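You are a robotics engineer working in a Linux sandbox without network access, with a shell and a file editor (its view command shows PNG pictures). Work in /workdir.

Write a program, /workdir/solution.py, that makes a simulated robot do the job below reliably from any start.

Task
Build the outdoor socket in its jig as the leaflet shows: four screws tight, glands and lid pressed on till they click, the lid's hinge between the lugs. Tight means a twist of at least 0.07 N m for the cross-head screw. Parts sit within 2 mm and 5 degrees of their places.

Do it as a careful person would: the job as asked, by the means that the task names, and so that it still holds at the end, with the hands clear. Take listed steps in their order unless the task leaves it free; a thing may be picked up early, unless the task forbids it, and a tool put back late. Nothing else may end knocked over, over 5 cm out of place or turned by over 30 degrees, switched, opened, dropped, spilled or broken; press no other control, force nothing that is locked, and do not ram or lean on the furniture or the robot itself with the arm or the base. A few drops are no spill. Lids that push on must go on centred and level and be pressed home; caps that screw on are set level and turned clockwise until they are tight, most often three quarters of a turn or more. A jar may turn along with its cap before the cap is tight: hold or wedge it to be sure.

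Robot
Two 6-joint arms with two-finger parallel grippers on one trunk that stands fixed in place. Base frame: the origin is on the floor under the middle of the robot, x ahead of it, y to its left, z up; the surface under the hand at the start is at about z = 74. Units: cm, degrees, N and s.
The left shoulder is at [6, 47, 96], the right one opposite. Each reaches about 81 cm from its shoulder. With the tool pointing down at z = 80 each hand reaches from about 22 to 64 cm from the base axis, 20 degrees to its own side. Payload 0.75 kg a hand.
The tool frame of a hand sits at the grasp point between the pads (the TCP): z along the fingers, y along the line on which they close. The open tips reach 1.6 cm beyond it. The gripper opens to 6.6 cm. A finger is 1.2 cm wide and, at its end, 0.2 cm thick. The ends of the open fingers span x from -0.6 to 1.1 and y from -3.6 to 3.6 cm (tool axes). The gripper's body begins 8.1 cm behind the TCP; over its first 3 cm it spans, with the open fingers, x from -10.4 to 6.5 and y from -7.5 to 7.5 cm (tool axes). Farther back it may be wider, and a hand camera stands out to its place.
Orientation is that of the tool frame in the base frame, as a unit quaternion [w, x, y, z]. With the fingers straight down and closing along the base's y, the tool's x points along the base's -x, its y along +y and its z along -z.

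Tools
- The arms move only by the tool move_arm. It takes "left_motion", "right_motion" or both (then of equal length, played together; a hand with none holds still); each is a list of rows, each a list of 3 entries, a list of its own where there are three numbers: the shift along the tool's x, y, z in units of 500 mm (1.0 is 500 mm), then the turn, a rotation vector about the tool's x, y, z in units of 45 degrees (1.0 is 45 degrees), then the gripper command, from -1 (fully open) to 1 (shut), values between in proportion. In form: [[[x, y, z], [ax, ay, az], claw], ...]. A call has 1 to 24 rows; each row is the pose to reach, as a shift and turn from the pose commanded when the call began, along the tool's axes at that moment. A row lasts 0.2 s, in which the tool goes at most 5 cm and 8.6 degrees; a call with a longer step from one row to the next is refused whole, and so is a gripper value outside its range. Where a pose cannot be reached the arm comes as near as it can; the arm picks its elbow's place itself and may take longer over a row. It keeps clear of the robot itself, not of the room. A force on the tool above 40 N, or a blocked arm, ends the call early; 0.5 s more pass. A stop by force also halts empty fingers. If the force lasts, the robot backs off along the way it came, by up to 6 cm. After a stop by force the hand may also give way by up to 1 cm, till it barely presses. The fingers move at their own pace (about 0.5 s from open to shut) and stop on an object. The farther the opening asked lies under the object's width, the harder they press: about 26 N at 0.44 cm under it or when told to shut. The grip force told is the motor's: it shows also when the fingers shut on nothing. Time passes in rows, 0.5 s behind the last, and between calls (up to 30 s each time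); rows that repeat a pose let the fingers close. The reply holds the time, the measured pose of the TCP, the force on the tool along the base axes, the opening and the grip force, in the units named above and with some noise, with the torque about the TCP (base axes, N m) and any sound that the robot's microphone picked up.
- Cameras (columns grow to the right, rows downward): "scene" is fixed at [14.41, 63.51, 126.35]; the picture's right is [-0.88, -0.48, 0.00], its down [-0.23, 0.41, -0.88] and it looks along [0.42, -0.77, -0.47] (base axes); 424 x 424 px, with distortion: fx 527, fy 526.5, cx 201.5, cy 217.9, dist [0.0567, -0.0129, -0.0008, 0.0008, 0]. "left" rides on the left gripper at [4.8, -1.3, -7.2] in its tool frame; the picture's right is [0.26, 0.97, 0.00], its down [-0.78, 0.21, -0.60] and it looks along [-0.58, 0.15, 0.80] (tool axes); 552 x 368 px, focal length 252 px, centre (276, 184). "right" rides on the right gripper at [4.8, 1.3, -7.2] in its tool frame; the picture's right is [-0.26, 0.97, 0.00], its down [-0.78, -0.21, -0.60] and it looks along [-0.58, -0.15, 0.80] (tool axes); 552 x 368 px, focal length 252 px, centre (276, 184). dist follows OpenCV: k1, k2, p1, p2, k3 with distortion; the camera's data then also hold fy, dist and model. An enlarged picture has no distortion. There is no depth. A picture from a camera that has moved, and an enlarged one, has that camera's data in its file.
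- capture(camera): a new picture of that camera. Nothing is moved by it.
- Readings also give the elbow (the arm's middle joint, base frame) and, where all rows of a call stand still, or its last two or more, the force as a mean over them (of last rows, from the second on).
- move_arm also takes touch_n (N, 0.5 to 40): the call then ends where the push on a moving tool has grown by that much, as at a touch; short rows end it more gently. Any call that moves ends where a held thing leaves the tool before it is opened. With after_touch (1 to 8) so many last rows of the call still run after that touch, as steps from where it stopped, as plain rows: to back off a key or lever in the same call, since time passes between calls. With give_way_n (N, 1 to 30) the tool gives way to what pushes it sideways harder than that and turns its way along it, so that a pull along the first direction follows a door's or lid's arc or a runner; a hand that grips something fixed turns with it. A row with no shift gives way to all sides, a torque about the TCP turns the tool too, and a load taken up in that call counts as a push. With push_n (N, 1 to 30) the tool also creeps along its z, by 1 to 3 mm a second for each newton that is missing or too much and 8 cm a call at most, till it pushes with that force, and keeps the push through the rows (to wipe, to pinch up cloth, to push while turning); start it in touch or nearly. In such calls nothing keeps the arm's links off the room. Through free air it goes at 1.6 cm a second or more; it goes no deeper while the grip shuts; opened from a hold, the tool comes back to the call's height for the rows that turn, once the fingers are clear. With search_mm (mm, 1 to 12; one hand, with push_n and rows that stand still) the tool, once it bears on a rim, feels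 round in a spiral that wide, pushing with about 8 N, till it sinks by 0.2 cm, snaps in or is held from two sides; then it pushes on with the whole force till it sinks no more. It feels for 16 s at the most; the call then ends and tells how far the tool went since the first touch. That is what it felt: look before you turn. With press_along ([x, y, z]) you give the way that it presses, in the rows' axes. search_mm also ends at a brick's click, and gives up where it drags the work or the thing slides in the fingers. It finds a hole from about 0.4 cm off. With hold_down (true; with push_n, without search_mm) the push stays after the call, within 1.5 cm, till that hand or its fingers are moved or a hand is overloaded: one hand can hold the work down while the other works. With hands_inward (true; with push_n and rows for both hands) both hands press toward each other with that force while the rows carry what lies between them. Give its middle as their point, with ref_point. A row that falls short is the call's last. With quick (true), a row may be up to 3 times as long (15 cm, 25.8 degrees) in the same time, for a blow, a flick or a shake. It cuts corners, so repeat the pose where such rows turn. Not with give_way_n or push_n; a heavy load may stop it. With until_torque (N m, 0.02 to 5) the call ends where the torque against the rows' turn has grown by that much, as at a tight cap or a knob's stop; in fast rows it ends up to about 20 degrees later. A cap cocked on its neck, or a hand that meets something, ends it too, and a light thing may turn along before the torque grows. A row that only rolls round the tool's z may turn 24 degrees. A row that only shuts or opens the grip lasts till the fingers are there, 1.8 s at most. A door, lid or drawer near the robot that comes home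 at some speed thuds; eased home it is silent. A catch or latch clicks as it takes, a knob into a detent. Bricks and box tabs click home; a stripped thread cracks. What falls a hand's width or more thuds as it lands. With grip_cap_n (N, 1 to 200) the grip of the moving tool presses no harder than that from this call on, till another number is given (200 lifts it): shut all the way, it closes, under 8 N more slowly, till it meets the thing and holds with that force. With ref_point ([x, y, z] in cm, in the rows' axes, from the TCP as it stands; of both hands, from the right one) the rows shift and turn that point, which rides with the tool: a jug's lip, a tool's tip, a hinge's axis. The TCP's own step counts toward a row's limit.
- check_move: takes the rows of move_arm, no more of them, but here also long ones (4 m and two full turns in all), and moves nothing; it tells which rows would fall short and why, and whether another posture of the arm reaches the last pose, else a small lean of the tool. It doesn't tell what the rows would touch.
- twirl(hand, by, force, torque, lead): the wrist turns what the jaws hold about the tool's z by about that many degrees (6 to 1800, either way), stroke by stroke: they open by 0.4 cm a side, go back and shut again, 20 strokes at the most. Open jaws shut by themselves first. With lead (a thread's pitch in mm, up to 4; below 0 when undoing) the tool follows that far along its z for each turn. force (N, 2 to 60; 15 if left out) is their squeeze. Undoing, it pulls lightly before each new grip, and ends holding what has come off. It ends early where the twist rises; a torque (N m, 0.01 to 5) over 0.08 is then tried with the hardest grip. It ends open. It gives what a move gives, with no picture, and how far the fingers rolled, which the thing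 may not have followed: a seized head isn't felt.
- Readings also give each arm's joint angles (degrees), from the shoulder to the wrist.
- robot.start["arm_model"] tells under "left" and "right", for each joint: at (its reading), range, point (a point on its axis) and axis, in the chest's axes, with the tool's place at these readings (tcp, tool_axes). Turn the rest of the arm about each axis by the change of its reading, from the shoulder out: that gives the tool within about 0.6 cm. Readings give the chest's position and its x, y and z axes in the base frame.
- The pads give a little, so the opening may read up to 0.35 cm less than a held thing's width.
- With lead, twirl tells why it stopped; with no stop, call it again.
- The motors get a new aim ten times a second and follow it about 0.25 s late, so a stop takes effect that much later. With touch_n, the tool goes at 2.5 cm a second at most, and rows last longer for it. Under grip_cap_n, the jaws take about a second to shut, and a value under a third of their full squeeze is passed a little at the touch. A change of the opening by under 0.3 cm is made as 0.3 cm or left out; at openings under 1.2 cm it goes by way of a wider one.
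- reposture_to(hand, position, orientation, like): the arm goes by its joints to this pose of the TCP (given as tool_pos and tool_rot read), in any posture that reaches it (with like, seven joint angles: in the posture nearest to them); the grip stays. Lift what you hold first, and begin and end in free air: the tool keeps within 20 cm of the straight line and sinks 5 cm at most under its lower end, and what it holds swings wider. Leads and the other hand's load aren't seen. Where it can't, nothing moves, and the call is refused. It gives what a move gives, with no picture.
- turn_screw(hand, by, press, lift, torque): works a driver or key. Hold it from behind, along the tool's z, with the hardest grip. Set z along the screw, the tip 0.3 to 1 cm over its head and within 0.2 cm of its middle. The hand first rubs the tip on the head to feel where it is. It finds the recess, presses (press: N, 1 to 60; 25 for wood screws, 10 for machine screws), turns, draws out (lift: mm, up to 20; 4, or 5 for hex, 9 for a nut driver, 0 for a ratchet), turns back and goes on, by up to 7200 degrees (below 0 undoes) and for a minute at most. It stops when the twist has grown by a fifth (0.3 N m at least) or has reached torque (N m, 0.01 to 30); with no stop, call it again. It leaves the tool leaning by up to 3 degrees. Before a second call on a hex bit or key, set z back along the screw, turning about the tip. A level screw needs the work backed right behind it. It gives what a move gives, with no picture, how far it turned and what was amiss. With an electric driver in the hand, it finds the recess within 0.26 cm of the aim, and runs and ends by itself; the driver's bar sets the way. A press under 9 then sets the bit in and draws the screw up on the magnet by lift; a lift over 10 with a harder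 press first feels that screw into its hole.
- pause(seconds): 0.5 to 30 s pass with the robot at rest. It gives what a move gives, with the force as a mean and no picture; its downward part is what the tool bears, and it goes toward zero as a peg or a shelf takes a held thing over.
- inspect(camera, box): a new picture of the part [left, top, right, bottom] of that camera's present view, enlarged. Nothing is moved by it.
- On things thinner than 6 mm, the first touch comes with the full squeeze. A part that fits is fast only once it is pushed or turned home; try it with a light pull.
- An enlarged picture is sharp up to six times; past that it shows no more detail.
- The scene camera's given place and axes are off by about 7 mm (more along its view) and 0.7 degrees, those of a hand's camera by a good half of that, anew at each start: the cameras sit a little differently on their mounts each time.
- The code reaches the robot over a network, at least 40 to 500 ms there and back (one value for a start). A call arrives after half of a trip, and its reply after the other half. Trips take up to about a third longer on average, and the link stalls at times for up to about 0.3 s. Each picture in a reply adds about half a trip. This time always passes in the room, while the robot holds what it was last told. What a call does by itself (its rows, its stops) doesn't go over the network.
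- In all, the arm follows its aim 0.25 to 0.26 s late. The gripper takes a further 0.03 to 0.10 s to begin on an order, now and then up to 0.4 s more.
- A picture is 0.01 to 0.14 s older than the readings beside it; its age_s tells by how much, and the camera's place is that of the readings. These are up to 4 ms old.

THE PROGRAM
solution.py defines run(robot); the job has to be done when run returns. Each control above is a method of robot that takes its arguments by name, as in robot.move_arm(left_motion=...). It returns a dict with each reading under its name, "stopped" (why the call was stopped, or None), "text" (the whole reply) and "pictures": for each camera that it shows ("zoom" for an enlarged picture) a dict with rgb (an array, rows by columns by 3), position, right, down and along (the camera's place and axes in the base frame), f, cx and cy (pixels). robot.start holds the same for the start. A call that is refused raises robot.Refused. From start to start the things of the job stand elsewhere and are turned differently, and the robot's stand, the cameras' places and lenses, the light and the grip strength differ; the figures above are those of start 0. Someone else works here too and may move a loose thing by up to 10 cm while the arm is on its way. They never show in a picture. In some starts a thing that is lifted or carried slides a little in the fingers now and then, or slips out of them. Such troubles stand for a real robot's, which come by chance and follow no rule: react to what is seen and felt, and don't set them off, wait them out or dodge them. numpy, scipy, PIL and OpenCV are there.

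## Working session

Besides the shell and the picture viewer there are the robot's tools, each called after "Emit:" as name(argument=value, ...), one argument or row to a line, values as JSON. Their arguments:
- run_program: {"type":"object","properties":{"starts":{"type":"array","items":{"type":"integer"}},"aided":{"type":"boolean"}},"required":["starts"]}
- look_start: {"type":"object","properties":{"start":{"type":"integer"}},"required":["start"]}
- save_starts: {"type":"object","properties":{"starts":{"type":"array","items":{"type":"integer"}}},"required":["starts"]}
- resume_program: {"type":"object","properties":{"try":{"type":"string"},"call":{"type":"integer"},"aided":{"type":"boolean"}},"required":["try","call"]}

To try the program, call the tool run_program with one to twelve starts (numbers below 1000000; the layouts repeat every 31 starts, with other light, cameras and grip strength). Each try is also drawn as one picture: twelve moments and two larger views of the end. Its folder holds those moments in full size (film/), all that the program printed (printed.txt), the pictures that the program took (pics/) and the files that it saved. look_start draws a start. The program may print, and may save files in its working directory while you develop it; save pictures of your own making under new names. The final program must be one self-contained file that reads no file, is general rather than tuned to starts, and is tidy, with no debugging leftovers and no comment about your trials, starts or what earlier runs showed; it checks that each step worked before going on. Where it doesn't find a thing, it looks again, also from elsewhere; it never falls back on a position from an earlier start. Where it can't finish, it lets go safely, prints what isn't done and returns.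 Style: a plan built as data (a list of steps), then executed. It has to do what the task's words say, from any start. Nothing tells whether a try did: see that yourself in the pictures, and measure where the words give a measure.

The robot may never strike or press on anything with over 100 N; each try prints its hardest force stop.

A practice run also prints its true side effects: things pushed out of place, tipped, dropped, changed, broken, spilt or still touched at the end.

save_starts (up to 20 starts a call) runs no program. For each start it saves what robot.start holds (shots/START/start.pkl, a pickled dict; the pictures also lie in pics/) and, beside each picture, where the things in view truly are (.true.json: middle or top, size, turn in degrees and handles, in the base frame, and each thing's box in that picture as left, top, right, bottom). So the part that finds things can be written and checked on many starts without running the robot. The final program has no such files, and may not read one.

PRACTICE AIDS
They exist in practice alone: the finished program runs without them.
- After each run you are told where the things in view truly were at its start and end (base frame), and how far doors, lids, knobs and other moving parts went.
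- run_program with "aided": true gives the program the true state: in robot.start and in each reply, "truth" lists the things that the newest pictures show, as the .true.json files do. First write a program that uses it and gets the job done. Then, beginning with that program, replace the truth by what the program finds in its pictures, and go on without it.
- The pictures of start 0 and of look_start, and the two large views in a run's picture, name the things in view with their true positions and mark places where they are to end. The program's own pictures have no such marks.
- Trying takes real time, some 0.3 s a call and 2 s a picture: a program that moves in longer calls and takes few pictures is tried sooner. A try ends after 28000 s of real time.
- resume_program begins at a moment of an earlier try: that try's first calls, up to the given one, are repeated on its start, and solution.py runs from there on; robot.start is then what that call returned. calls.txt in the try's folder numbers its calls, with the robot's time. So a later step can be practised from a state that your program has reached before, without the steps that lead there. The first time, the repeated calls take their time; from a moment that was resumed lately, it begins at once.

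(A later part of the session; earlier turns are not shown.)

```bash
cd /workdir && cat src/60_cell.py src/70_eyes.py
```

```text
# ---------------------------------------------------------------- the bench

class Thing:
    """Something on the bench.  `height` is that of its origin where it is first found.

    It looks the same again after a turn by `period`; 0 stands for any turn.
    """

    def __init__(self, name, shape, height, colour=None, period=360):
        self.name, self.shape, self.height = name, shape, height
        self.colour, self.period = colour, period
        self.radius = norm(shape.points - shape.centre, axis=1).max()
        self.T = self.last_seen = None
        self.fixed, self.pad, self.focus = False, 0.0, shape.points
        self.hold([])
        spots = np.vstack([np.linspace(s.a, s.b, 9).reshape(-1, 3) for s in shape.solids])
        self.spots = spots[np.unique((spots / min(1.5, self.radius / 2)).round(), axis=0, return_index=True)[1]]

    @property
    def middle(self):
        return apply(self.T, self.shape.centre)

    def hold(self, pairs):
        """Notes the things that come with this one, each with its place; it is known by their looks too."""
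        self.holds = pairs
        self.look = Shape(self.shape.solids + [s.moved(place) for t, place in pairs for s in t.shape.solids],
                          self.shape.marks + [m.moved(place) for t, place in pairs for m in t.shape.marks])

    def put(self, T):
        """Notes where the thing lies, and with it all that comes with it."""
        self.T = T
        for thing, place in self.holds:
            thing.T = None if T is None else T @ place

    def lose(self):
        self.last_seen = np.r_[self.T[:2, 3], self.height]
        self.put(None)


class Grip:
    """A way to hold a part: the fingers' ends meet it at height z, `ahead` and `aside` of its axis.

    The fingers come with `opening`.  At the seat they let go with `loose`, from `drop` above it.
    """

    def __init__(self, width, opening, z, heading, lean, flipped, ahead, aside, cost):
        R = pointing(heading, lean) @ rot(Z * 180 * flipped)
        self.T = pose(rot(Z * heading) @ (ahead, aside, z) - R @ TIP, R)
        self.width, self.opening, self.lean, self.flipped = width, opening, lean, flipped
        self.loose, self.drop = opening, 0.0
        self.least, self.rough = max(width - 0.5, width / 2), False
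        self.cost = cost + lean / 60 + 0.12 * ahead


def grips(width, opening, z, headings, leans, aheads=(0,), asides=(0,), plain=0.0, cost=0.0):
    """All of these grips.  `plain` is the further cost of a hand whose camera is on the robot's side."""
    return [Grip(width, opening, z, heading, lean, flipped, ahead, aside, cost + (not flipped) * plain)
            for heading in headings for lean in leans for flipped in (True, False) for ahead in aheads
            for aside in asides if ahead <= lean / 10]


def past(solids, ways):
    """The grips whose fingers keep off these solids of the part while they shut."""
    shape = Shape(solids)
    return [g for g in ways if all(shape.distance(apply(g.T, hand_cloud(opening, 1)[:, :3])).min() > 0.3
                                   for opening in (g.width, (g.width + g.opening) / 2, g.opening))]


def pinches(solids, least, z, headings, leans):
    """Grips on whatever stands out most, in which the part may turn till it is `least` wide.  They only serve to move it."""
    points, found = np.vstack([np.linspace(s.a, s.b, 9).reshape(-1, 3) for s in solids]), []
    for heading, lean, flipped in itertools.product(headings, leans, (True, False)):
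        x, y, depth = apply(inv(Grip(0, 0, z, heading, lean, flipped, 0, 0, 0).T), points).T
        back = TIP[2] - depth
        y = y[(back > -0.2) & (x > -0.35 - 0.36 * back) & (x < 1.1 + 0.205 * back)] * (-1 if flipped else 1)
        if np.ptp(y) < OPEN - 0.55:
            found.append(Grip(np.ptp(y), min(np.ptp(y) + 1.2, OPEN), z, heading, lean, flipped, 0, (y.min() + y.max()) / 2, 2))
            found[-1].least, found[-1].rough = least - 0.5, True
    return found


class Part(Thing):
    """A part of the socket.  `seat` is its place in the jig; it comes there along its axis from `lift` away."""

    def __init__(self, name, shape, height, colour, period, seat, lift, ways, squeeze=200, gap=0.15):
        super().__init__(name, shape, height, colour, period)
        self.seat, self.lift, self.grips, self.squeeze, self.gap = seat, lift, ways, squeeze, gap
        self.round, self.pinches = shape in (GLAND, SCREW), []

    def alike(self, T):
        """The poses that are as good as T."""
        return [T @ turned(Z * a) for a in np.arange(0, 360, 7.5 if self.round else self.period)]

    def ease(self, play, drops=(0.0,), gap=0.12):
        """Has the fingers open by no more than `play` at the seat, and stop where they are still `gap` off the box."""
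        for grip in self.grips:
            grip.loose = grip.width + play
            cloud = apply(grip.T, np.vstack([hand_cloud(w, 1)[:, :3] for w in (grip.width, grip.loose)]))
            grip.drop = next((d for d in drops if BOX.distance(apply(self.seat, cloud + Z * d)).min() > gap), drops[-1])


@functools.lru_cache(maxsize=32)
def hand_cloud(opening, sign):
    """Balls (x, y, z, radius) that cover the gripper, in the tool's frame."""
    balls = []
    for back in np.r_[0:4.6:0.3, 5, 5.8, 7]:
        xs = np.linspace(max(-0.11 - 0.36 * back, -2.8), 0.86 + 0.205 * back + 0.8 * (back > 4.6), 3)
        ys = np.linspace(min(0.1 * back, 0.6), min(0.23 + 0.432 * back, 2.7), 2 + (back > 1.5))
        balls += [(x, s * (opening / 2 + y), 1.6 - back, 0) for x in xs for s in (-1, 1) for y in ys]
    balls += [(x, y, z, 0.8) for x in (-1.6, 2.4) for y in np.linspace(-7, 7, 11) for z in (-7.4, -8.8)]
    balls += [(x, y, z, 1.0) for x, z in ((-6, -8.9), (-7.9, -8.9), (-9.7, -8.9), (-10.6, -10.6), (-10, -12.8), (-7, -12.8))
              for y in (-2, 0, 2)]
    balls += [(-1, 0, z, 4.2) for z in (-11.5, -14.5, -17.5, -20)] + [(5, 1.3 * sign, -7.7, 2.0)]
    return np.array(balls)


class Bench:
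    """The two arms among the things, and how they get about without touching any."""

    def __init__(self, robot):
        self.robot = robot
        self.left, self.right = self.arms = Arm(robot, 'left'), Arm(robot, 'right')
        leans, sides = (0, 8, 15, 22, 29, 36, 44, 52), (0, 90, 180, 270)
        around = range(0, 360, 10)
        self.jig = Thing('jig', JIG, PLATE, 'dark', 90)
        self.stand = Thing('stand', STAND, TABLE + 1.3, 'brown')
        self.driver = Thing('electric driver', DRIVER, TABLE + 0.6, 'blue')
        self.driver.pad, self.driver.focus = 0.6, DRIVER.points[DRIVER.points[:, 2] < 12]
        self.block = Thing('tool block', BLOCK, TABLE + 7)
        self.bore = Thing('hole in the tool block', BORE, TABLE + 7, period=0)
        self.rest = Thing('gasket rest', REST, TABLE + 1.3)
        self.rest.pad = 0.15
        self.box = Part('box', BOX, TABLE, 'white', 180, np.eye(4), 7.2,
                        grips(6.0, OPEN, 3.9, sides, leans, (0, 0.8), plain=0.6))
        self.strip = Part('terminal strip', STRIP, TABLE, 'white', 180, pose(Z * 0.3), 6.5,
                          grips(1.5, 2.8, 1.1, (0, 180), leans + (12, 18, 25), (0, 0.7, 1.1, 1.25), plain=0.3) +
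                          grips(3.4, 4.6, 0.6, (90, 270), leans), gap=0.0)
        nut = [g for z, cost in ((0.6, 0), (0.72, 0.6), (0.84, 1.6))
               for g in grips(2.28, 3.0, z, (0,), (30, 37, 44, 51, 58, 64), (0.13,), cost=cost)]
        self.glands = [Part(side + ' gland', GLAND, TABLE + 1.3, 'white', 60, pose((0, 3 * s, GLAND_HEIGHT), rot(X * -90 * s)),
                            2.2, nut, gap=0.05) for side, s in (('right', -1), ('left', 1))]
        self.gasket = Part('gasket', GASKET, TABLE + 1.3, 'dark', 90, pose(Z * BOX_HEIGHT), 2.5,
                           grips(0.42, 1.5, -0.15, sides, leans, asides=(-2.8, 2.8), plain=0.3), 10)
        self.insert = Part('insert', INSERT, TABLE + 2.9, 'blue', 360, pose(Z * (BOX_HEIGHT + 0.2)), 4.8,
                           past(INSERT.solids[3:], grips(4.62, 5.8, 0.75, around, leans, plain=0.3)))
        self.lid = Part('lid', LID, TABLE, 'blue', 360, pose(Z * FLANGE), 3.0,
                        past(LID.solids[1:], grips(5.3, OPEN, 0.35, around, leans, plain=0.3)), gap=0.0)
        self.strip.pinches = pinches(STRIP.solids, 1.6, 0.85, [h for h in around if 0 < abs(wrap(h, 180)) < 50], leans[2:])
        self.insert.pinches = pinches(INSERT.solids[1:2] + INSERT.solids[3:], 4.62, 0.85, [h for h in around if abs(wrap(h, 180)) > 40], leans[2:])
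        self.lid.pinches = pinches(LID.solids, 5.3, 0.4, [h for h in around if abs(wrap(h, 180)) > 30], leans[2:])
        self.strip.ease(0, np.arange(0, 4, 0.05), 0.02)
        self.gasket.ease(1.0, np.arange(0.2, 1, 0.05))
        for gland in self.glands:
            gland.ease(0.35)
        head = [g for z, cost in ((-0.4, 0), (-0.3, 0.8)) for g in grips(0.9, 1.6, z, (0,), leans[1:-1], cost=cost) if not g.flipped]
        self.screws = [Part('screw %d' % (k + 1), SCREW, TABLE + 2.2, None, 0, pose((HOLE * sx, HOLE * sy, FLANGE + 0.8)),
                            2.6, head, 12, gap=0.02) for k, (sx, sy) in enumerate([(1, 1), (1, -1), (-1, 1), (-1, -1)])]
        for screw in self.screws:
            screw.ease(0.4, (0.4,))
        self.stand.hold([(t, pose(p)) for t, p in zip(self.glands + self.screws, GLAND_PLACES + SCREW_PLACES)])
        self.driver.hold([(self.block, pose(Z * BORE_DEPTH))])
        self.bore.holds = [(self.block, np.eye(4))]
        self.gasket.hold([(self.rest, np.eye(4))])
        self.things = [self.jig, self.stand, self.driver, self.box, self.insert, self.lid, self.gasket, self.strip,
                       *self.glands, *self.screws, self.block, self.rest]

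    def other(self, arm):
        return self.left if arm is self.right else self.right

    def placed(self, *but):
        """The things that are known to lie somewhere."""
        return [t for t in self.things if t.T is not None and t not in but and all(t is not arm.held for arm in self.arms)]

    @staticmethod
    def balls(arm, q, opening, carried=True):
        T = arm.tool(q)
        elbow, wrist = arm.links(q)[1][2:4] + arm.shift
        cloud = hand_cloud(round(opening, 1), arm.sign)
        parts = [np.c_[apply(T, cloud[:, :3]), cloud[:, 3]], np.c_[np.linspace(wrist, elbow, 7)[1:], np.full(6, 4.5)]]
        if carried and arm.held:
            parts.append(np.c_[apply(T @ arm.grip, arm.held.spots), np.full(len(arm.held.spots), 0.3)])
        return np.vstack(parts)

    @staticmethod
    def room(balls, obstacles, tips=True):
        """The least gap between the balls and the table, the back of the bench, the trunk or an obstacle."""
        P, r = balls[:, :3], balls[:, 3]
        low = P[:, 2] - TABLE - r + (not tips) * (r == 0) * 5
        back, trunk = BACK + 0.3 * (P[:, 2] - TABLE) - P[:, 0] - r, (P[:, ::2] - TRUNK).max(1) - r
        gap = min(low.min(), back.min(), trunk.min(), 5.0)
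        for thing in obstacles:
            near = norm(P - thing.middle, axis=1) < thing.radius + thing.pad + r + max(gap, 0)
            if near.any():
                gap = min(gap, (thing.shape.distance(apply(inv(thing.T), P[near])) - r[near]).min() - thing.pad)
        return gap

    def crowding(self, arm, path, margin, limit):
        """By how much the arm comes nearer to anything than `margin` (less at both ends); counted up to `limit`."""
        obstacles = self.placed()
        other = self.other(arm)
        theirs = cKDTree(self.balls(other, other.q, other.width)[:, :3])

        def gap(q):
            balls = self.balls(arm, q, arm.width)
            return min(self.room(balls, obstacles), (theirs.query(balls[::4, :3])[0] - balls[::4, 3]).min() - 6)

        ends = [(q, gap(q)) for q in (path[0], path[-1])]
        worst = 0.0
        for q in path[1:-1:3] + path[2:-1:3] + path[3:-1:3]:
            worst = max(worst, min([margin] + [g - 0.25 + 0.08 * np.abs(q - end).max() for end, g in ends]) - gap(q))
            if worst > limit:
                break
        return worst

    @staticmethod
    def leg(start, end):
        """Joint angles from one posture to another.  The forearm does not roll while the wrist is nearly straight."""
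        count = int(np.abs((end - start) * (1, 1, 0.7, 0.4, 0.4, 0.3)).max() / 1.6) + 1
        path = np.linspace(start, end, count + 1)[1:]
        share = np.cumsum(np.clip(np.abs(path[:, 4]) - 12, 0.01, 12))
        path[:, 3::2] = start[3::2] + np.outer(share / share[-1], (end - start)[3::2])
        return list(path)

    def paths(self, arm, goal, margin):
        """Paths of joint angles to a posture: those with room to spare, and after them the least narrow ones."""
        narrow, limit = [], 0.5
        for route in self.routes(arm, goal):
            if any(q is None for q in route):
                continue
            path = [arm.q]
            for q in route:
                path += self.leg(path[-1], q)
            lack = self.crowding(arm, path, margin, limit)
            if lack == 0:
                yield path
            elif lack < limit:
                narrow, limit = [path] + narrow, lack
        yield from narrow

    def exits(self, arm, q):
        """Postures a short straight way off this one, first those that have most room on the way."""
        T, obstacles, found = arm.tool(q), self.placed(), []
        for way in [-T[:3, 2], *unit(np.array([w for w in itertools.product((0, -1, 1), (0, -1, 1), (1, 0)) if any(w)]))]:
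            stops = [arm.solve(pose(way * d) @ T, q) for d in (0.6, 1.2, 2.5, 4)]
            if all(p is not None and np.abs(p - q).max() < 45 for p in stops):
                gaps = [min(self.room(self.balls(arm, p, arm.width), obstacles), 2.5) for p in stops]
                found.append((np.dot(gaps, (4, 2, 1, 1)) + 0.3 * way[2], stops[-1]))
        return [p for _, p in sorted(found, key=lambda f: -f[0])] or [q]

    def routes(self, arm, goal):
        """Ways to a posture, the plainest first: each is a list of postures to pass."""
        def raised(q, reach):
            T = arm.tool(q)
            inward = unit((arm.shoulder - T[:3, 3]) * (1, 1, 0))
            return arm.solve(pose((Z * draw.uniform(0, 1) + inward * draw.uniform(0, 0.7)) * reach) @ T, q)

        yield [goal]
        ends, draw = [self.exits(arm, q) for q in (arm.q, goal)], np.random.default_rng(0)
        yield [ends[0][0], ends[1][0], goal]
        for k in range(400):
            first, last = (exits[min(draw.geometric(0.5), len(exits)) - 1] for exits in ends)
            middle = [raised(q, min(4 + k / 3, 22)) for q in (first, last)]
            if k > 50 and k % 2:
                via = (first + last) / 2 + draw.normal(size=6) * (15, 15, 15, 35, 25, 35) - (0, 18, 0, 0, 0, 0)
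                middle.insert(1, np.clip(via, JOINT_LOW + 5, JOINT_HIGH - 5))
            yield [first, *middle, last, goal]

    def travel(self, arm, T, margin=2.0):
        """Takes the hand to a pose or a posture through free air."""
        goal = arm.solve(T) if np.ndim(T) == 2 else T
        if goal is None:
            raise Trouble('the %s arm does not reach where it should' % arm.side)
        other = self.other(arm)
        if norm(other.T[:3, 3] - arm.tool(goal)[:3, 3]) < 32 and not other.held:
            self.park(other)
        for path in itertools.islice(self.paths(arm, goal, margin), 9):
            if arm.allowed(path[:0:-len(path) // 20 - 1][::-1]):
                stopped = arm.follow(path[1:2] + path[2:-3:2] + path[max(len(path) - 3, 2):], rest=2)
                if stopped:
                    raise Trouble('the %s arm was stopped on its way: %s' % (arm.side, stopped))
                return
        raise Trouble('there is no free way for the %s arm' % arm.side)

    def park(self, arm):
        T = pose((28, -30 * arm.sign, 106), pointing(20 * arm.sign, 5))
        if norm(arm.off(T)) > 4:
            self.travel(arm, T)

# ---------------------------------------------------------------- looking

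# Where a hand goes to look over the bench: side, TCP, heading and lean.
LOOKOUTS = [('right', (33, -12, 105), 0, 0), ('right', (36, -27, 106), 0, 0), ('left', (33, 12, 105), 0, 0),
            ('left', (38, 25, 104), 0, 0), ('right', (42, -8, 103), 10, 8), ('left', (46, 12, 103), -10, 8),
            ('right', (26, -14, 106), 0, -10), ('left', (25, 20, 106), 0, -10), ('left', (34, 4, 102), -30, 10),
            ('right', (34, -4, 102), 35, 10), ('right', (32, -24, 105), -25, 5), ('left', (34, 26, 104), 25, 5)]
STARES = [(23, True), (35, True), (10, True), (0, False), (15, False), (30, False)]    # the hand's lean, and its being flipped
SURE = 0.62      # share of its outline that a thing must show


def colour_masks(rgb, table):
    """Which pixels are blue, white, dark or brown beside the table's wood."""
    c = np.log(rgb + 8)
    c -= np.median(c[table], 0)
    cool, light, green = c[..., 2] - c[..., 0], c[..., 1], c[..., 2] - c[..., 1]
    blue = (cool > 1.0) & (green > 0.55)
    return {'blue': blue, 'white': (cool > 0.22) & (light > -0.55) & ~blue,
            'dark': (cool > 0) & (light < -0.55) & ~blue,
            'brown': (light < -0.5) & (c[..., 0] - light > 0.03) & (cool < 0.45)}


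class Eyes(Bench):
    """Finds the things in the pictures of the hands' cameras."""

    def calibrate(self, arm):
        """Finds how the camera sits on the hand from the fingers' outline, against the brightest that was behind it."""
        data = dict(self.robot.start['pictures'][arm.side])
        for k, (_, position, heading, lean) in enumerate(look for look in LOOKOUTS if look[0] == arm.side):
            self.travel(arm, pose(position, pointing(heading, lean)))
            data['rgb'] = np.maximum(data['rgb'], self.snap(arm).rgb)
            fit = refine(Picture(data), make_fingers(OPEN), inv(arm.camera), prior=spread(0.6, 1.0, 0.6, 0.6),
                         widths=(14, 10, 7, 4, 2, 1, 0.8), spacing=2)
            print('  calib', arm.side, fit.score, untwist(inv(arm.camera) @ inv(fit.T)))  # DEV
            if fit.score > 0.95 - 0.04 * k and norm(rotvec(fit.T @ arm.camera)) < 2:
                arm.camera = inv(fit.T)
                return
        raise Trouble('the %s fingers do not show clearly' % arm.side)

    def snap(self, arm, points=None, margin=0.5):
        """A new picture, enlarged on these points."""
        box = np.r_[0, 0, arm.lens.size]
        if points is not None:
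            C = apply(inv(arm.T @ arm.camera), points)
            u = np.clip(arm.lens.pixels(C), 0, arm.lens.size)
            half = (u.max(0) - u.min(0)) / 2 + margin * arm.lens.f / max(C[:, 2].mean(), 3)
            half = np.clip((half / arm.lens.size).max(), 1 / 12, 0.5) * arm.lens.size
            middle = np.clip((u.max(0) + u.min(0)) / 2, half, arm.lens.size - half)
            box = np.r_[middle - half, middle + half]
        return Picture(self.robot.inspect(camera=arm.side, box=[int(round(v)) for v in box])['pictures']['zoom'])

    def around(self, arm, thing, T):
        """The shapes that may hide a thing at T or lie behind it, in the camera's frame."""
        view = inv(arm.T @ arm.camera)
        shapes = [(make_fingers(round(arm.width, 2)), inv(arm.camera))]
        sight = apply(view @ T, thing.shape.centre)
        things = [(t, t.T) for t in self.placed(*(t for t, _ in thing.holds))]
        for t, place in things + [(a.held, a.T @ a.grip) for a in self.arms if a.held]:
            centre = apply(view @ place, t.shape.centre)
            spans = np.degrees(t.radius / norm(centre) + thing.radius / norm(sight))
            if t is not thing and angle_between(centre, sight) < 1.2 * spans:
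                shapes.append((t.shape, view @ place))
        return shapes

    def match(self, arm, pic, thing, guesses, reach, prior):
        """The pose within `reach` of one of the guesses that suits the picture best, in the camera's frame."""
        view = inv(arm.T @ arm.camera)
        scale = pic.f / max(apply(view @ guesses[0], thing.shape.centre)[2], 3)
        grain = float(np.clip(0.03 * thing.radius * scale, 1, 6))
        fine = max(0.028 * scale, 1.2)
        others = self.around(arm, thing, guesses[0])
        starts = [(view @ T, view @ T) for T in guesses]
        width = max(0.6 * reach * scale, 2)
        if width > 2.5 * grain or len(guesses) > 3:
            starts = sweep(pic, thing.look, [T for T, _ in starts], reach * scale, others, grain, keep=3)
            width = 2.2 * grain
        widths = np.geomspace(width, max(0.6 * grain, 1), 3)
        fits = [(refine(pic, thing.look, T, others, prior, mean, widths), mean) for T, mean in starts]
        if not fits:
            return Fit(view @ guesses[0])
        best, mean = max(fits, key=lambda f: f[0].score * f[0].count / (f[0].count + 15))
        best = refine(pic, thing.look, best.T, others, prior, mean, (max(0.35 * grain, fine), fine), spacing=3)
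        if len(guesses) > 1 and best.score > 0.4:
            quarters = [best.T @ turned(Z * a) for a in range(0, thing.period, 90)]
            best = max([refine(pic, thing.look, T, others, prior, T, (2 * fine, fine), 3) for T in quarters],
                       key=lambda f: f.evidence, default=best)
        whole = pic.pixels(apply(best.T, thing.spots))
        hidden = cast(others, pic.rays(whole))[0] < apply(best.T, thing.shape.centre)[2] - thing.radius
        best.shown = np.mean(pic.holds(whole) & ~hidden)
        return best

    @staticmethod
    def anchor(arm, thing, fit, height=None):
        """Corrects the hand's pose by a thing that lies level at a known height, and a loose thing's pose by it."""
        seen = arm.T @ arm.camera @ fit.T
        arm.sighted = arm.q
        if thing.fixed:
            error = thing.T[:3, :3] @ seen[:3, :3].T
            arm.tilt = (error if thing.period else swing(seen[:3, 2], thing.T[:3, 2])) @ arm.tilt
            arm.shift += thing.T[:3, 3] - (arm.T @ arm.camera @ fit.T)[:3, 3]
        else:
            arm.tilt = swing(seen[:3, 2], Z) @ arm.tilt
            arm.shift[2] += (thing.T[2, 3] if height is None else height) - (arm.T @ arm.camera @ fit.T)[2, 3]
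            thing.put(levelled(arm.T @ arm.camera @ fit.T))

    def locate(self, arm, thing, slack=0.0, turn=0.0, sure=SURE):
        """Looks at a thing that should lie within `slack` cm and `turn` degrees of where it is thought to."""
        cm, degrees = arm.doubt()
        reach = 2 * cm + slack + np.radians(degrees) * norm(thing.middle - arm.T[:3, 3])
        pic = self.snap(arm, apply(thing.T, thing.look.points), reach + 0.2)
        yaws = np.arange(-(turn // 8), turn // 8 + 1) * 8 if thing.period else [0]
        prior = spread(reach / 2, reach / 2 if thing.period else 0.02, degrees, degrees + turn / 2)
        fit = self.match(arm, pic, thing, [thing.T @ turned(Z * a) for a in yaws], reach, prior)
        found = fit.score > (sure if thing.period else 0.4) and fit.count > (40 if thing.period else 20)
        if found and not thing.period:
            eye = arm.T @ arm.camera
            sight = eye[:3, :3] @ fit.T[:3, 3]
            thing.put(pose(eye[:3, 3] + sight * (thing.T - eye)[2, 3] / sight[2], thing.T))
        elif found:
            self.anchor(arm, thing, fit)
        return found

    def regard(self, arm, slack=0.1, turn=1.0):
        """Looks how the part lies in the fingers."""
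        thing, T = arm.held, arm.T @ arm.grip
        pic = self.snap(arm, apply(T, thing.focus), 0.7)
        fit = self.match(arm, pic, thing, [T], 2 * slack, spread(slack, slack, turn, turn))
        if fit.score < SURE + 0.05:
            moved = self.match(arm, pic, thing, [T], 0.8, spread(0.4, 0.4, 8, 8))
            if moved.evidence > fit.evidence + 0.08 * fit.count:
                fit = moved
        found = fit.score > SURE and fit.count > 40
        if found:
            arm.grip = arm.camera @ fit.T
        return found

    def spots(self, arm, pic, thing):
        """Places on the bench where the picture has a patch of the thing's colour and size."""
        view, cell = inv(arm.T @ arm.camera), 0.5
        grid = np.stack(np.meshgrid(np.arange(20, BACK, cell), np.arange(-44, 44, cell), indexing='ij'), -1)

        def pixels(z):
            return pic.pixels(apply(view, np.dstack([grid, np.full(grid.shape[:2], z)])))

        rays = pic.rays(np.mgrid[2:pic.size[1]:4, 2:pic.size[0]:4].reshape(2, -1).T[:, ::-1])
        hidden = cast([(make_fingers(round(arm.width, 2)), inv(arm.camera))] +
                      [(t.shape, view @ t.T) for t in self.placed(thing) if t.colour], rays)[2] >= 0
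        hidden = cv2.dilate(hidden.reshape((pic.size[1] + 1) // 4, -1).astype(np.uint8), np.ones((3, 3)))
        hidden = cv2.resize(hidden, tuple(pic.size), interpolation=cv2.INTER_NEAREST) > 0
        u = pixels(TABLE)
        u = u[pic.holds(u)].astype(int)
        u = u[~hidden[u[:, 1], u[:, 0]]]
        if len(u) < 50:
            return []
        mask = colour_masks(pic.smooth, (u[:, 1], u[:, 0]))[thing.colour] & ~hidden
        body = thing.shape.solids[0].points
        u = pixels(thing.height + body[:, 2].mean()).astype(np.float32)
        top = cv2.remap(mask.astype(np.float32), u[..., 0], u[..., 1], cv2.INTER_LINEAR)
        size = np.sqrt(np.prod(np.ptp(body[:, :2], axis=0))) / cell
        top = cv2.morphologyEx(top, cv2.MORPH_CLOSE, np.ones((int(min(size, 10)) | 1,) * 2), borderValue=0)
        patch = cv2.GaussianBlur(top, (0, 0), 0.35 * size) - 0.8 * cv2.GaussianBlur(top, (0, 0), 0.9 * size)
        found = []
        while len(found) < 5 and patch.max() > 0.09:
            place = grid[np.unravel_index(patch.argmax(), patch.shape)]
            patch[norm(grid - place, axis=2) < max(size * cell, 3)] = 0
            found.append(flat(*place, thing.height))
        return found

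    @staticmethod
    def spun(thing, T, step):
        """The pose T turned about its own axis in all the ways that look different."""
        return [T @ turned(Z * a) for a in np.arange(0, thing.period or 1, step)]

    def likely(self, arm, pic, thing):
        """Poses at which a wide picture may show the thing, the best first."""
        fits = [self.match(arm, pic, thing, self.spun(thing, T, 12), 1 + 0.4 * thing.radius, spread(3, 1.5, 3, 10))
                for T in self.spots(arm, pic, thing)]
        fits = sorted((f for f in fits if f.shown > 0.6 and f.score > 0.4), key=lambda f: -f.score)
        return [arm.T @ arm.camera @ f.T for f in fits[:2]]

    def discover(self, arm, pic, thing):
        """Looks for a thing in a wide picture, and makes sure of it in an enlarged one."""
        for T in self.likely(arm, pic, thing):
            close = self.snap(arm, apply(T, thing.shape.points), 1.2)
            fit = self.match(arm, close, thing, self.spun(thing, T, 10), 1.0, spread(3, 3, 1 + arm.doubt()[1], 10))
            seen = arm.T @ arm.camera @ fit.T
            upright = angle_between(seen[:3, 2], Z) < 10 and abs(seen[2, 3] - thing.height) < 3.5
            if fit.score > SURE and fit.shown > 0.6 and upright:
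                fit.T = fit.T @ turned(Z * (wrap(yaw_of(seen), thing.period) - yaw_of(seen)))
                self.anchor(arm, thing, fit, thing.height)
                return True
        return False

    def viewpoints(self, point, distance):
        """Arms with postures from which their cameras look down on a point from different sides, the steepest first."""
        found, best = [], []
        for arm, (lean, flipped), heading in itertools.product(self.arms, STARES, range(-60, 91, 30)):
            R = pointing(heading * arm.sign, lean) @ rot(Z * 180 * flipped)
            sight = R @ arm.camera[:3, :3] @ unit(np.array([0, -0.25, 1]))
            q = arm.solve(pose(point - distance * sight - R @ arm.camera[:3, 3], R), spare=5)
            if q is not None and not arm.held and self.room(self.balls(arm, q, OPEN), self.placed()) > 2.5:
                found.append((angle_between(sight, -Z) + 0.1 * arm.apart(q, arm.q), sight, arm, q))
        for view in sorted(found, key=lambda f: f[0]):
            if all(angle_between(view[1], other[1]) > 20 for other in best):
                best.append(view)
        return [view[2:] for view in best[:2]]

    def search(self, things):
        """Looks over the bench from one place after another, first where they were last, till all of these things are found."""
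        lost = [t for t in things if t.T is None]
        views = [view for t in lost if t.last_seen is not None for view in self.viewpoints(t.last_seen, 26)]
        views += [(getattr(self, side), pose(position, pointing(heading, lean))) for side, position, heading, lean in LOOKOUTS]
        for arm, place in views:
            if all(t.T is not None for t in things):
                return
            if not arm.held and arm.claw > -1:
                arm.jaws(OPEN)
            self.travel(arm, place)
            pic = self.snap(arm)
            if self.jig.fixed and self.in_view(arm, self.jig):
                self.locate(arm, self.jig, sure=0.55)
            for thing in things:
                if thing.T is None and self.discover(arm, pic, thing) and thing is self.jig:
                    self.square_up(arm)
        lost = [t.name for t in things if t.T is None]
        if lost:
            raise Trouble('could not find the ' + ', the '.join(lost))

    def square_up(self, arm):
        """Takes the jig, which is bolted square to the bench, as the measure of all directions."""
        turn = rot(Z * -wrap(yaw_of(self.jig.T), 90))
        arm.tilt = turn @ arm.tilt
        self.jig.T = pose(arm.T[:3, 3] + turn @ (self.jig.T - arm.T)[:3, 3])
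        self.jig.fixed = True

    @staticmethod
    def in_view(arm, thing):
        C = apply(inv(arm.T @ arm.camera), thing.middle)
        return C[2] > 5 and arm.lens.holds(arm.lens.pixels(C), 0)
```

```bash
cd /workdir && cat src/80_hands.py src/83_driver.py
```

```text
# ---------------------------------------------------------------- picking up and setting down

RELAYS = [(x, y) for x in (29, 32, 35, 38, 41, 44) for y in range(-18, 19, 3)]


class Hands(Eyes):
    """Picks parts up, and passes them from hand to hand or from grip to grip by way of the table."""

    def risk(self, arm, part, grip, T, obstacles, seated=False):
        """How awkward it is for an arm to hold a part at T, coming down its axis; inf if it cannot."""
        drop, lift, opening = (grip.drop, part.lift, grip.loose) if seated else (0, 3.0, grip.opening)
        q = arm.solve(T @ pose(Z * drop) @ grip.T, spare=2)
        above = None if q is None else arm.solve(T @ pose(Z * lift) @ grip.T, q, spare=2)
        if above is None or np.abs(above - q).max() > 45:
            return np.inf
        balls = np.vstack([self.balls(arm, p, opening, False) for p in (q, above)])
        tips, body = (self.room(balls[which], obstacles, False) for which in (balls[:, 3] == 0, balls[:, 3] > 0))
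        if tips < part.gap or body < 0:
            return np.inf
        cramp = min(np.min(np.minimum(p - JOINT_LOW, JOINT_HIGH - p) / (1, 1, 2, 2, 1, 2)) for p in (q, above))
        straight = min(abs(q[4]), abs(above[4]))
        near = 0.3 / (min(tips, 2) - part.gap + 0.2) + 1 / (min(body, 2.5) + 0.3) - 0.35
        near += 2.5 * max(1.5 - self.room(balls[balls[:, 3] > 0], [t for t in obstacles if t is self.driver]), 0)
        return near + 3 / min(cramp, 15) + max(20 - straight, 0) / 10 + seated * max(45 - q[2], 0) / 20 + 8 * drop ** 2

    def choices(self, part, poses, seated=False):
        """Each (risk, arm, grip, pose) with which the part can be held in one of these poses, the best first."""
        obstacles = self.placed(part)
        found = [(self.risk(arm, part, grip, T, obstacles, seated) + grip.cost / 2, arm, grip, T)
                 for arm in self.arms for T in poses for grip in part.grips + ([] if seated else part.pinches)]
        return sorted((f for f in found if f[0] < np.inf), key=lambda f: f[0])

    def relays(self, part, away):
        """Free places on the table that both hands reach, at least so far from where the part is."""
        def space(place):
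            ball = np.array([[*place, TABLE + 5, 0]])
            return min([6.0] + [t.shape.distance(apply(inv(t.T), ball[:, :3] - Z * h))[0] - part.radius
                                for t in self.placed(part) for h in (4.5, 2)])

        def rank(place):
            far = max(norm(arm.shoulder[:2] - place) for arm in self.arms)
            return max(far - 56, 0) + 2 * (6 - space(place)) + 0.05 * norm(part.T[:2, 3] - place)

        best = []
        for place in sorted(RELAYS, key=rank):
            if space(place) > 1.5 and norm(part.T[:2, 3] - place) > away and all(norm(np.subtract(place, p)) > 5 for p in best):
                best.append(place)
        return [flat(*place, TABLE - part.shape.low[2]) for place in best[:4]]

    def plan(self, part, aside=False):
        """The next move with a part: the arm, the grip, the pose to bring it to, and whether that is its seat.

        None if there is no way.  With `aside` the part is only to be put elsewhere on the table.
        """
        seats = part.alike(self.jig.T @ part.seat)
        if not part.round:
            seats = seats[:1]
        firsts = self.choices(part, part.alike(part.T))
        lasts = self.choices(part, seats, True)
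        if not firsts or not lasts:
            return None
        ends = {}
        for risk, arm, grip, T in lasts:
            ends.setdefault((arm, grip), (risk, T))
        plans = [(risk + ends[arm, grip][0], arm, grip, T, ends[arm, grip][1], True)
                 for risk, arm, grip, T in firsts if (arm, grip) in ends and not aside]
        best = min(plans, key=lambda p: p[0], default=(np.inf,))
        starts = {}
        for risk, arm, grip, T in firsts:
            starts.setdefault((arm, grip), (risk, T))
        obstacles = self.placed(part)

        def cheapest(options, poses, bound):
            """The best of these ways to hold the part that also works in one of the poses."""
            found = (bound,)
            for (arm, grip), (risk, T) in options.items():
                for place in poses if risk + grip.cost / 2 + 0.35 < found[0] else ():
                    total = risk + grip.cost / 2 + self.risk(arm, part, grip, place, obstacles)
                    if total < found[0]:
                        found = (total, arm, grip, T, place)
            return found

        for place in self.relays(part, 12 * aside) if part.colour else ():
            for yaw in np.arange(0, 1 if part.round else part.period, 15):
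                poses = part.alike(place @ turned(Z * yaw))[::2 if part.round else 1]
                onward = cheapest(ends, poses, best[0] - firsts[0][0] - 0.5)
                there = cheapest(starts, poses, best[0] - onward[0] - 0.2) if len(onward) > 1 else ()
                if len(there) > 1:
                    best = (there[0] + onward[0] + 0.2, *there[1:], False)
        if len(best) == 1:
            return None
        _, arm, grip, start, goal, last = best
        grip.cost += 0.3                       # so that another one gets its turn if this one fails
        grip = copy.copy(grip)
        grip.T = inv(part.T) @ start @ grip.T
        return arm, grip, goal @ inv(start) @ part.T, last

    def carrier(self, part):
        """The stand if the part is on it, else the part itself."""
        return self.stand if any(held is part for held, _ in self.stand.holds) else part

    def holder(self, thing):
        return next((arm for arm in self.arms if arm.held is thing), None)

    def pick(self, arm, part, grip):
        """Takes hold of a part and lifts it.  Gives False if it lies elsewhere than was thought."""
        def above(height):
            return part.T @ grip.T @ pose(-Z * height / math.cos(math.radians(grip.lean)))

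        depth = part.shape.high[2] - apply(grip.T, TIP)[2]
        before = part.T
        hover = above(depth + 2.5)
        arm.jaws(grip.opening)
        self.travel(arm, hover if arm.solve(hover) is not None else pose(Z * 3) @ part.T @ grip.T)
        carrier = self.carrier(part)
        if not (self.locate(arm, carrier, 1.0, 8) and (carrier is part or self.locate(arm, part, 0.4, 8))):
            carrier.lose()
            return False
        moved = untwist(inv(before) @ part.T)
        if norm(moved[:3]) > 2.5 or abs(moved[5]) > 20 or self.risk(arm, part, grip, part.T, self.placed(part)) == np.inf:
            return False
        for _ in range(4):
            arm.go(above(depth + 0.6), rest=2)
            if not self.locate(arm, part, 0.1):
                return False
            if norm(arm.off(above(depth + 0.6))) < 0.3:
                break
        goal = part.T @ grip.T
        rise = TABLE + 0.15 - apply(goal, hand_cloud(grip.opening, arm.sign)[:, :3])[:, 2].min()
        if rise > 0.15:
            arm.settle(pose(Z * (rise + 0.15)) @ goal, within=0.15, depth=0.15)
            arm.feel(pose(Z * (rise - 0.15)) @ goal, -Z, 0.6, step=0.12)
        else:
            arm.settle(goal, goal[:3, 2], within=0.15, depth=0.1, tries=8)
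        tool = arm.T
        arm.jaws(0, part.squeeze)
        if not grip.least < arm.width < grip.width + 0.3:
            arm.jaws(grip.opening)
            arm.go(above(depth + 2))
            return False
        arm.held, arm.grip, arm.grasped = part, inv(tool) @ part.T, arm.width
        arm.grip[1, 3] = inv(grip.T)[1, 3]
        for thing in self.things:
            thing.hold([h for h in thing.holds if thing is not part and h[0] is not part])
        arm.go(pose(Z * 3) @ arm.T, step=0.6, rest=2)
        arm.lifted = arm.q
        if not grip.rough:
            self.regard(arm, 0.15, 2)
        return True

    def release(self, arm, opening):
        part, arm.held = arm.held, None
        part.T = arm.T @ arm.grip
        arm.jaws(opening)
        return part

    def set_down(self, arm, grip, T):
        """Sets the held part on the table."""
        part = arm.held
        self.travel(arm, pose(Z * 3) @ T @ inv(arm.grip))
        if not grip.rough:
            self.regard(arm)
        tool, foot = T @ inv(arm.grip), apply(arm.grip, Z * part.shape.low[2])
        arm.go(pose(Z * 1.0) @ tool, step=0.5)
        arm.feel(tool, -Z, 1.2, foot)
        arm.push([np.zeros(3)])
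        self.release(arm, grip.opening)
        part.T, part.height = levelled(part.T, T[2, 3]), T[2, 3]
        arm.go(pose(Z * 3.5) @ arm.T, rest=2)
        if not self.locate(arm, part, 0.8, 48 if grip.rough else 8):
            part.lose()

# ---------------------------------------------------------------- the electric driver

DRIVER_GRIPS = [Grip(4.2, 6.0, z, heading, 82, True, 0.4, 0, z / 10 + abs(heading) / 5)
                for z in (15.5, 17, 18.5) for heading in (0, -4, 4, -8, 8, -12, 12)]


class Driving(Hands):
    """Works the electric driver.  The hand holds it from the side, so that its camera sees the bit."""

    def comfort(self, arm, poses, opening, obstacles):
        """How much room the joints and the hand have in these tool poses; below 0 if they will not do."""
        q, least = arm.solve(poses[0]), 3.0
        for T in poses:
            q = None if q is None else arm.solve(T, q)
            if q is None:
                return -9.0
            cramp = np.min(np.minimum(q - JOINT_LOW, JOINT_HIGH - q) / (1, 1, 2, 2, 1, 2))
            least = min(least, (cramp - 2) / 4, (abs(q[4]) - 15) / 8, self.room(self.balls(arm, q, opening, False), obstacles))
        return least

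    def take_driver(self):
        driver = self.driver

        def poses(grip):
            T = driver.T @ grip.T
            return [T, T @ pose(-Z * 7), pose(Z * 8.5) @ T]

        def merit(arm, grip):
            return self.comfort(arm, poses(grip), grip.opening, self.placed(driver)) - grip.cost

        self.search([driver])
        arm, grip = max(itertools.product(self.arms, DRIVER_GRIPS), key=lambda way: merit(*way))
        arm.jaws(grip.opening)
        self.travel(arm, poses(grip)[1])
        if not self.locate(arm, driver, 1.0, 8):
            driver.lose()
            raise Trouble('the driver is not where it was')
        grip = max(DRIVER_GRIPS, key=lambda grip: merit(arm, grip))
        driver.hold([])
        for back in (5, 3.2):
            arm.go(driver.T @ grip.T @ pose(-Z * back), rest=2)
            self.locate(arm, driver, 0.2)
        T = driver.T @ grip.T
        arm.settle(T, T[:3, 2], within=0.12, depth=0.12)
        tool, self.at_block = arm.T, (arm.shift.copy(), arm.tilt)
        arm.jaws(0)
        arm.held, arm.grip, arm.grasped = driver, inv(tool) @ driver.T, arm.width
        arm.go(pose(Z * 8.5) @ tool, step=0.7, rest=2)
        self.regard(arm, 0.3, 5)
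        return arm

    def stance(self, arm, tip, stroke=np.zeros(3), headings=range(-80, 81, 10)):
        """The driver's pose with its bit at that point, turned so that the arm has most room there and after a stroke."""
        def merit(T):
            poses = [pose(shift) @ T @ inv(arm.grip) for shift in (Z * 5, Z * 0, stroke)]
            return self.comfort(arm, poses, arm.width, obstacles) - abs(yaw_of(T) - np.median(headings)) / 200

        obstacles = self.placed()
        return max((flat(*tip, heading) for heading in headings), key=merit)

    def clearing(self, part):
        """The nearest place where a hand gets at a part from many sides, and to which it can slide straight."""
        def free(shift):
            points = [apply(pose(shift * k) @ part.T, part.spots) + Z * 0.3 for k in np.linspace(0, 1, 10)]
            gaps = [self.room(np.c_[p, np.zeros(len(p))], obstacles, False) for p in points]
            return all(gap > min(gaps[0] - 0.05 + 0.15 * k, 1.0) for k, gap in enumerate(gaps))

        def sides(shift):
            T = pose(part.T[:3, 3] + shift)
            return len({heading for heading, grip in probes for arm in self.arms
                        if self.risk(arm, part, grip, T, obstacles) < 1.5})

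        obstacles, z = self.placed(part), apply(part.grips[0].T, TIP)[2]
        probes = [(heading, grip) for heading in range(-90, 91, 15) for grip in grips(0, OPEN, z, (heading,), (22, 36, 48))]
        for shift in (np.r_[way, 0] * far for far in range(3, 28, 2) for way in ring(1, 24)):
            if free(shift) and sides(shift) >= 5:
                return part.T[:3, 3] + shift
        raise Trouble('there is no room to move the %s to' % part.name)

    def rake(self, part):
        """Pushes a part over the table with the driver's bit, stroke by stroke, to where a hand reaches it."""
        def stroke():
            way = unit(goal - part.T[:3, 3])
            behind = -((apply(part.T, part.shape.points) - part.T[:3, 3]) @ way).min() + 1.0
            tip = part.T[:3, 3] - way * behind
            return np.r_[tip[:2], max(part.height - 1.0, TABLE + 0.35)], way * min(norm(goal - part.T[:3, 3]) + 1, 4.2)

        goal = self.clearing(part)
        arm = self.holder(self.driver) or self.take_driver()
        for _ in range(20):
            if norm(goal - part.T[:3, 3]) < 1.5:
                return
            T = self.stance(arm, *stroke())
            self.travel(arm, pose(Z * 3) @ T @ inv(arm.grip), 1.0)
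            self.regard(arm)
            before = part.T[:3, 3]
            if not self.locate(arm, part, 1.0, 16):
                raise Trouble('the %s does not show' % part.name)
            goal = goal + part.T[:3, 3] - before
            tip, shift = stroke()
            tool = pose(tip, T) @ inv(arm.grip)
            for step in (Z * 3, Z * 0, shift, shift * 0.85, shift * 0.85 + Z * 3):
                arm.go(pose(step) @ tool, step=0.4)
            part.T = pose(shift * 0.6) @ part.T
            if not self.locate(arm, part, 2.0, 56):
                part.lose()
                self.search([part])
```

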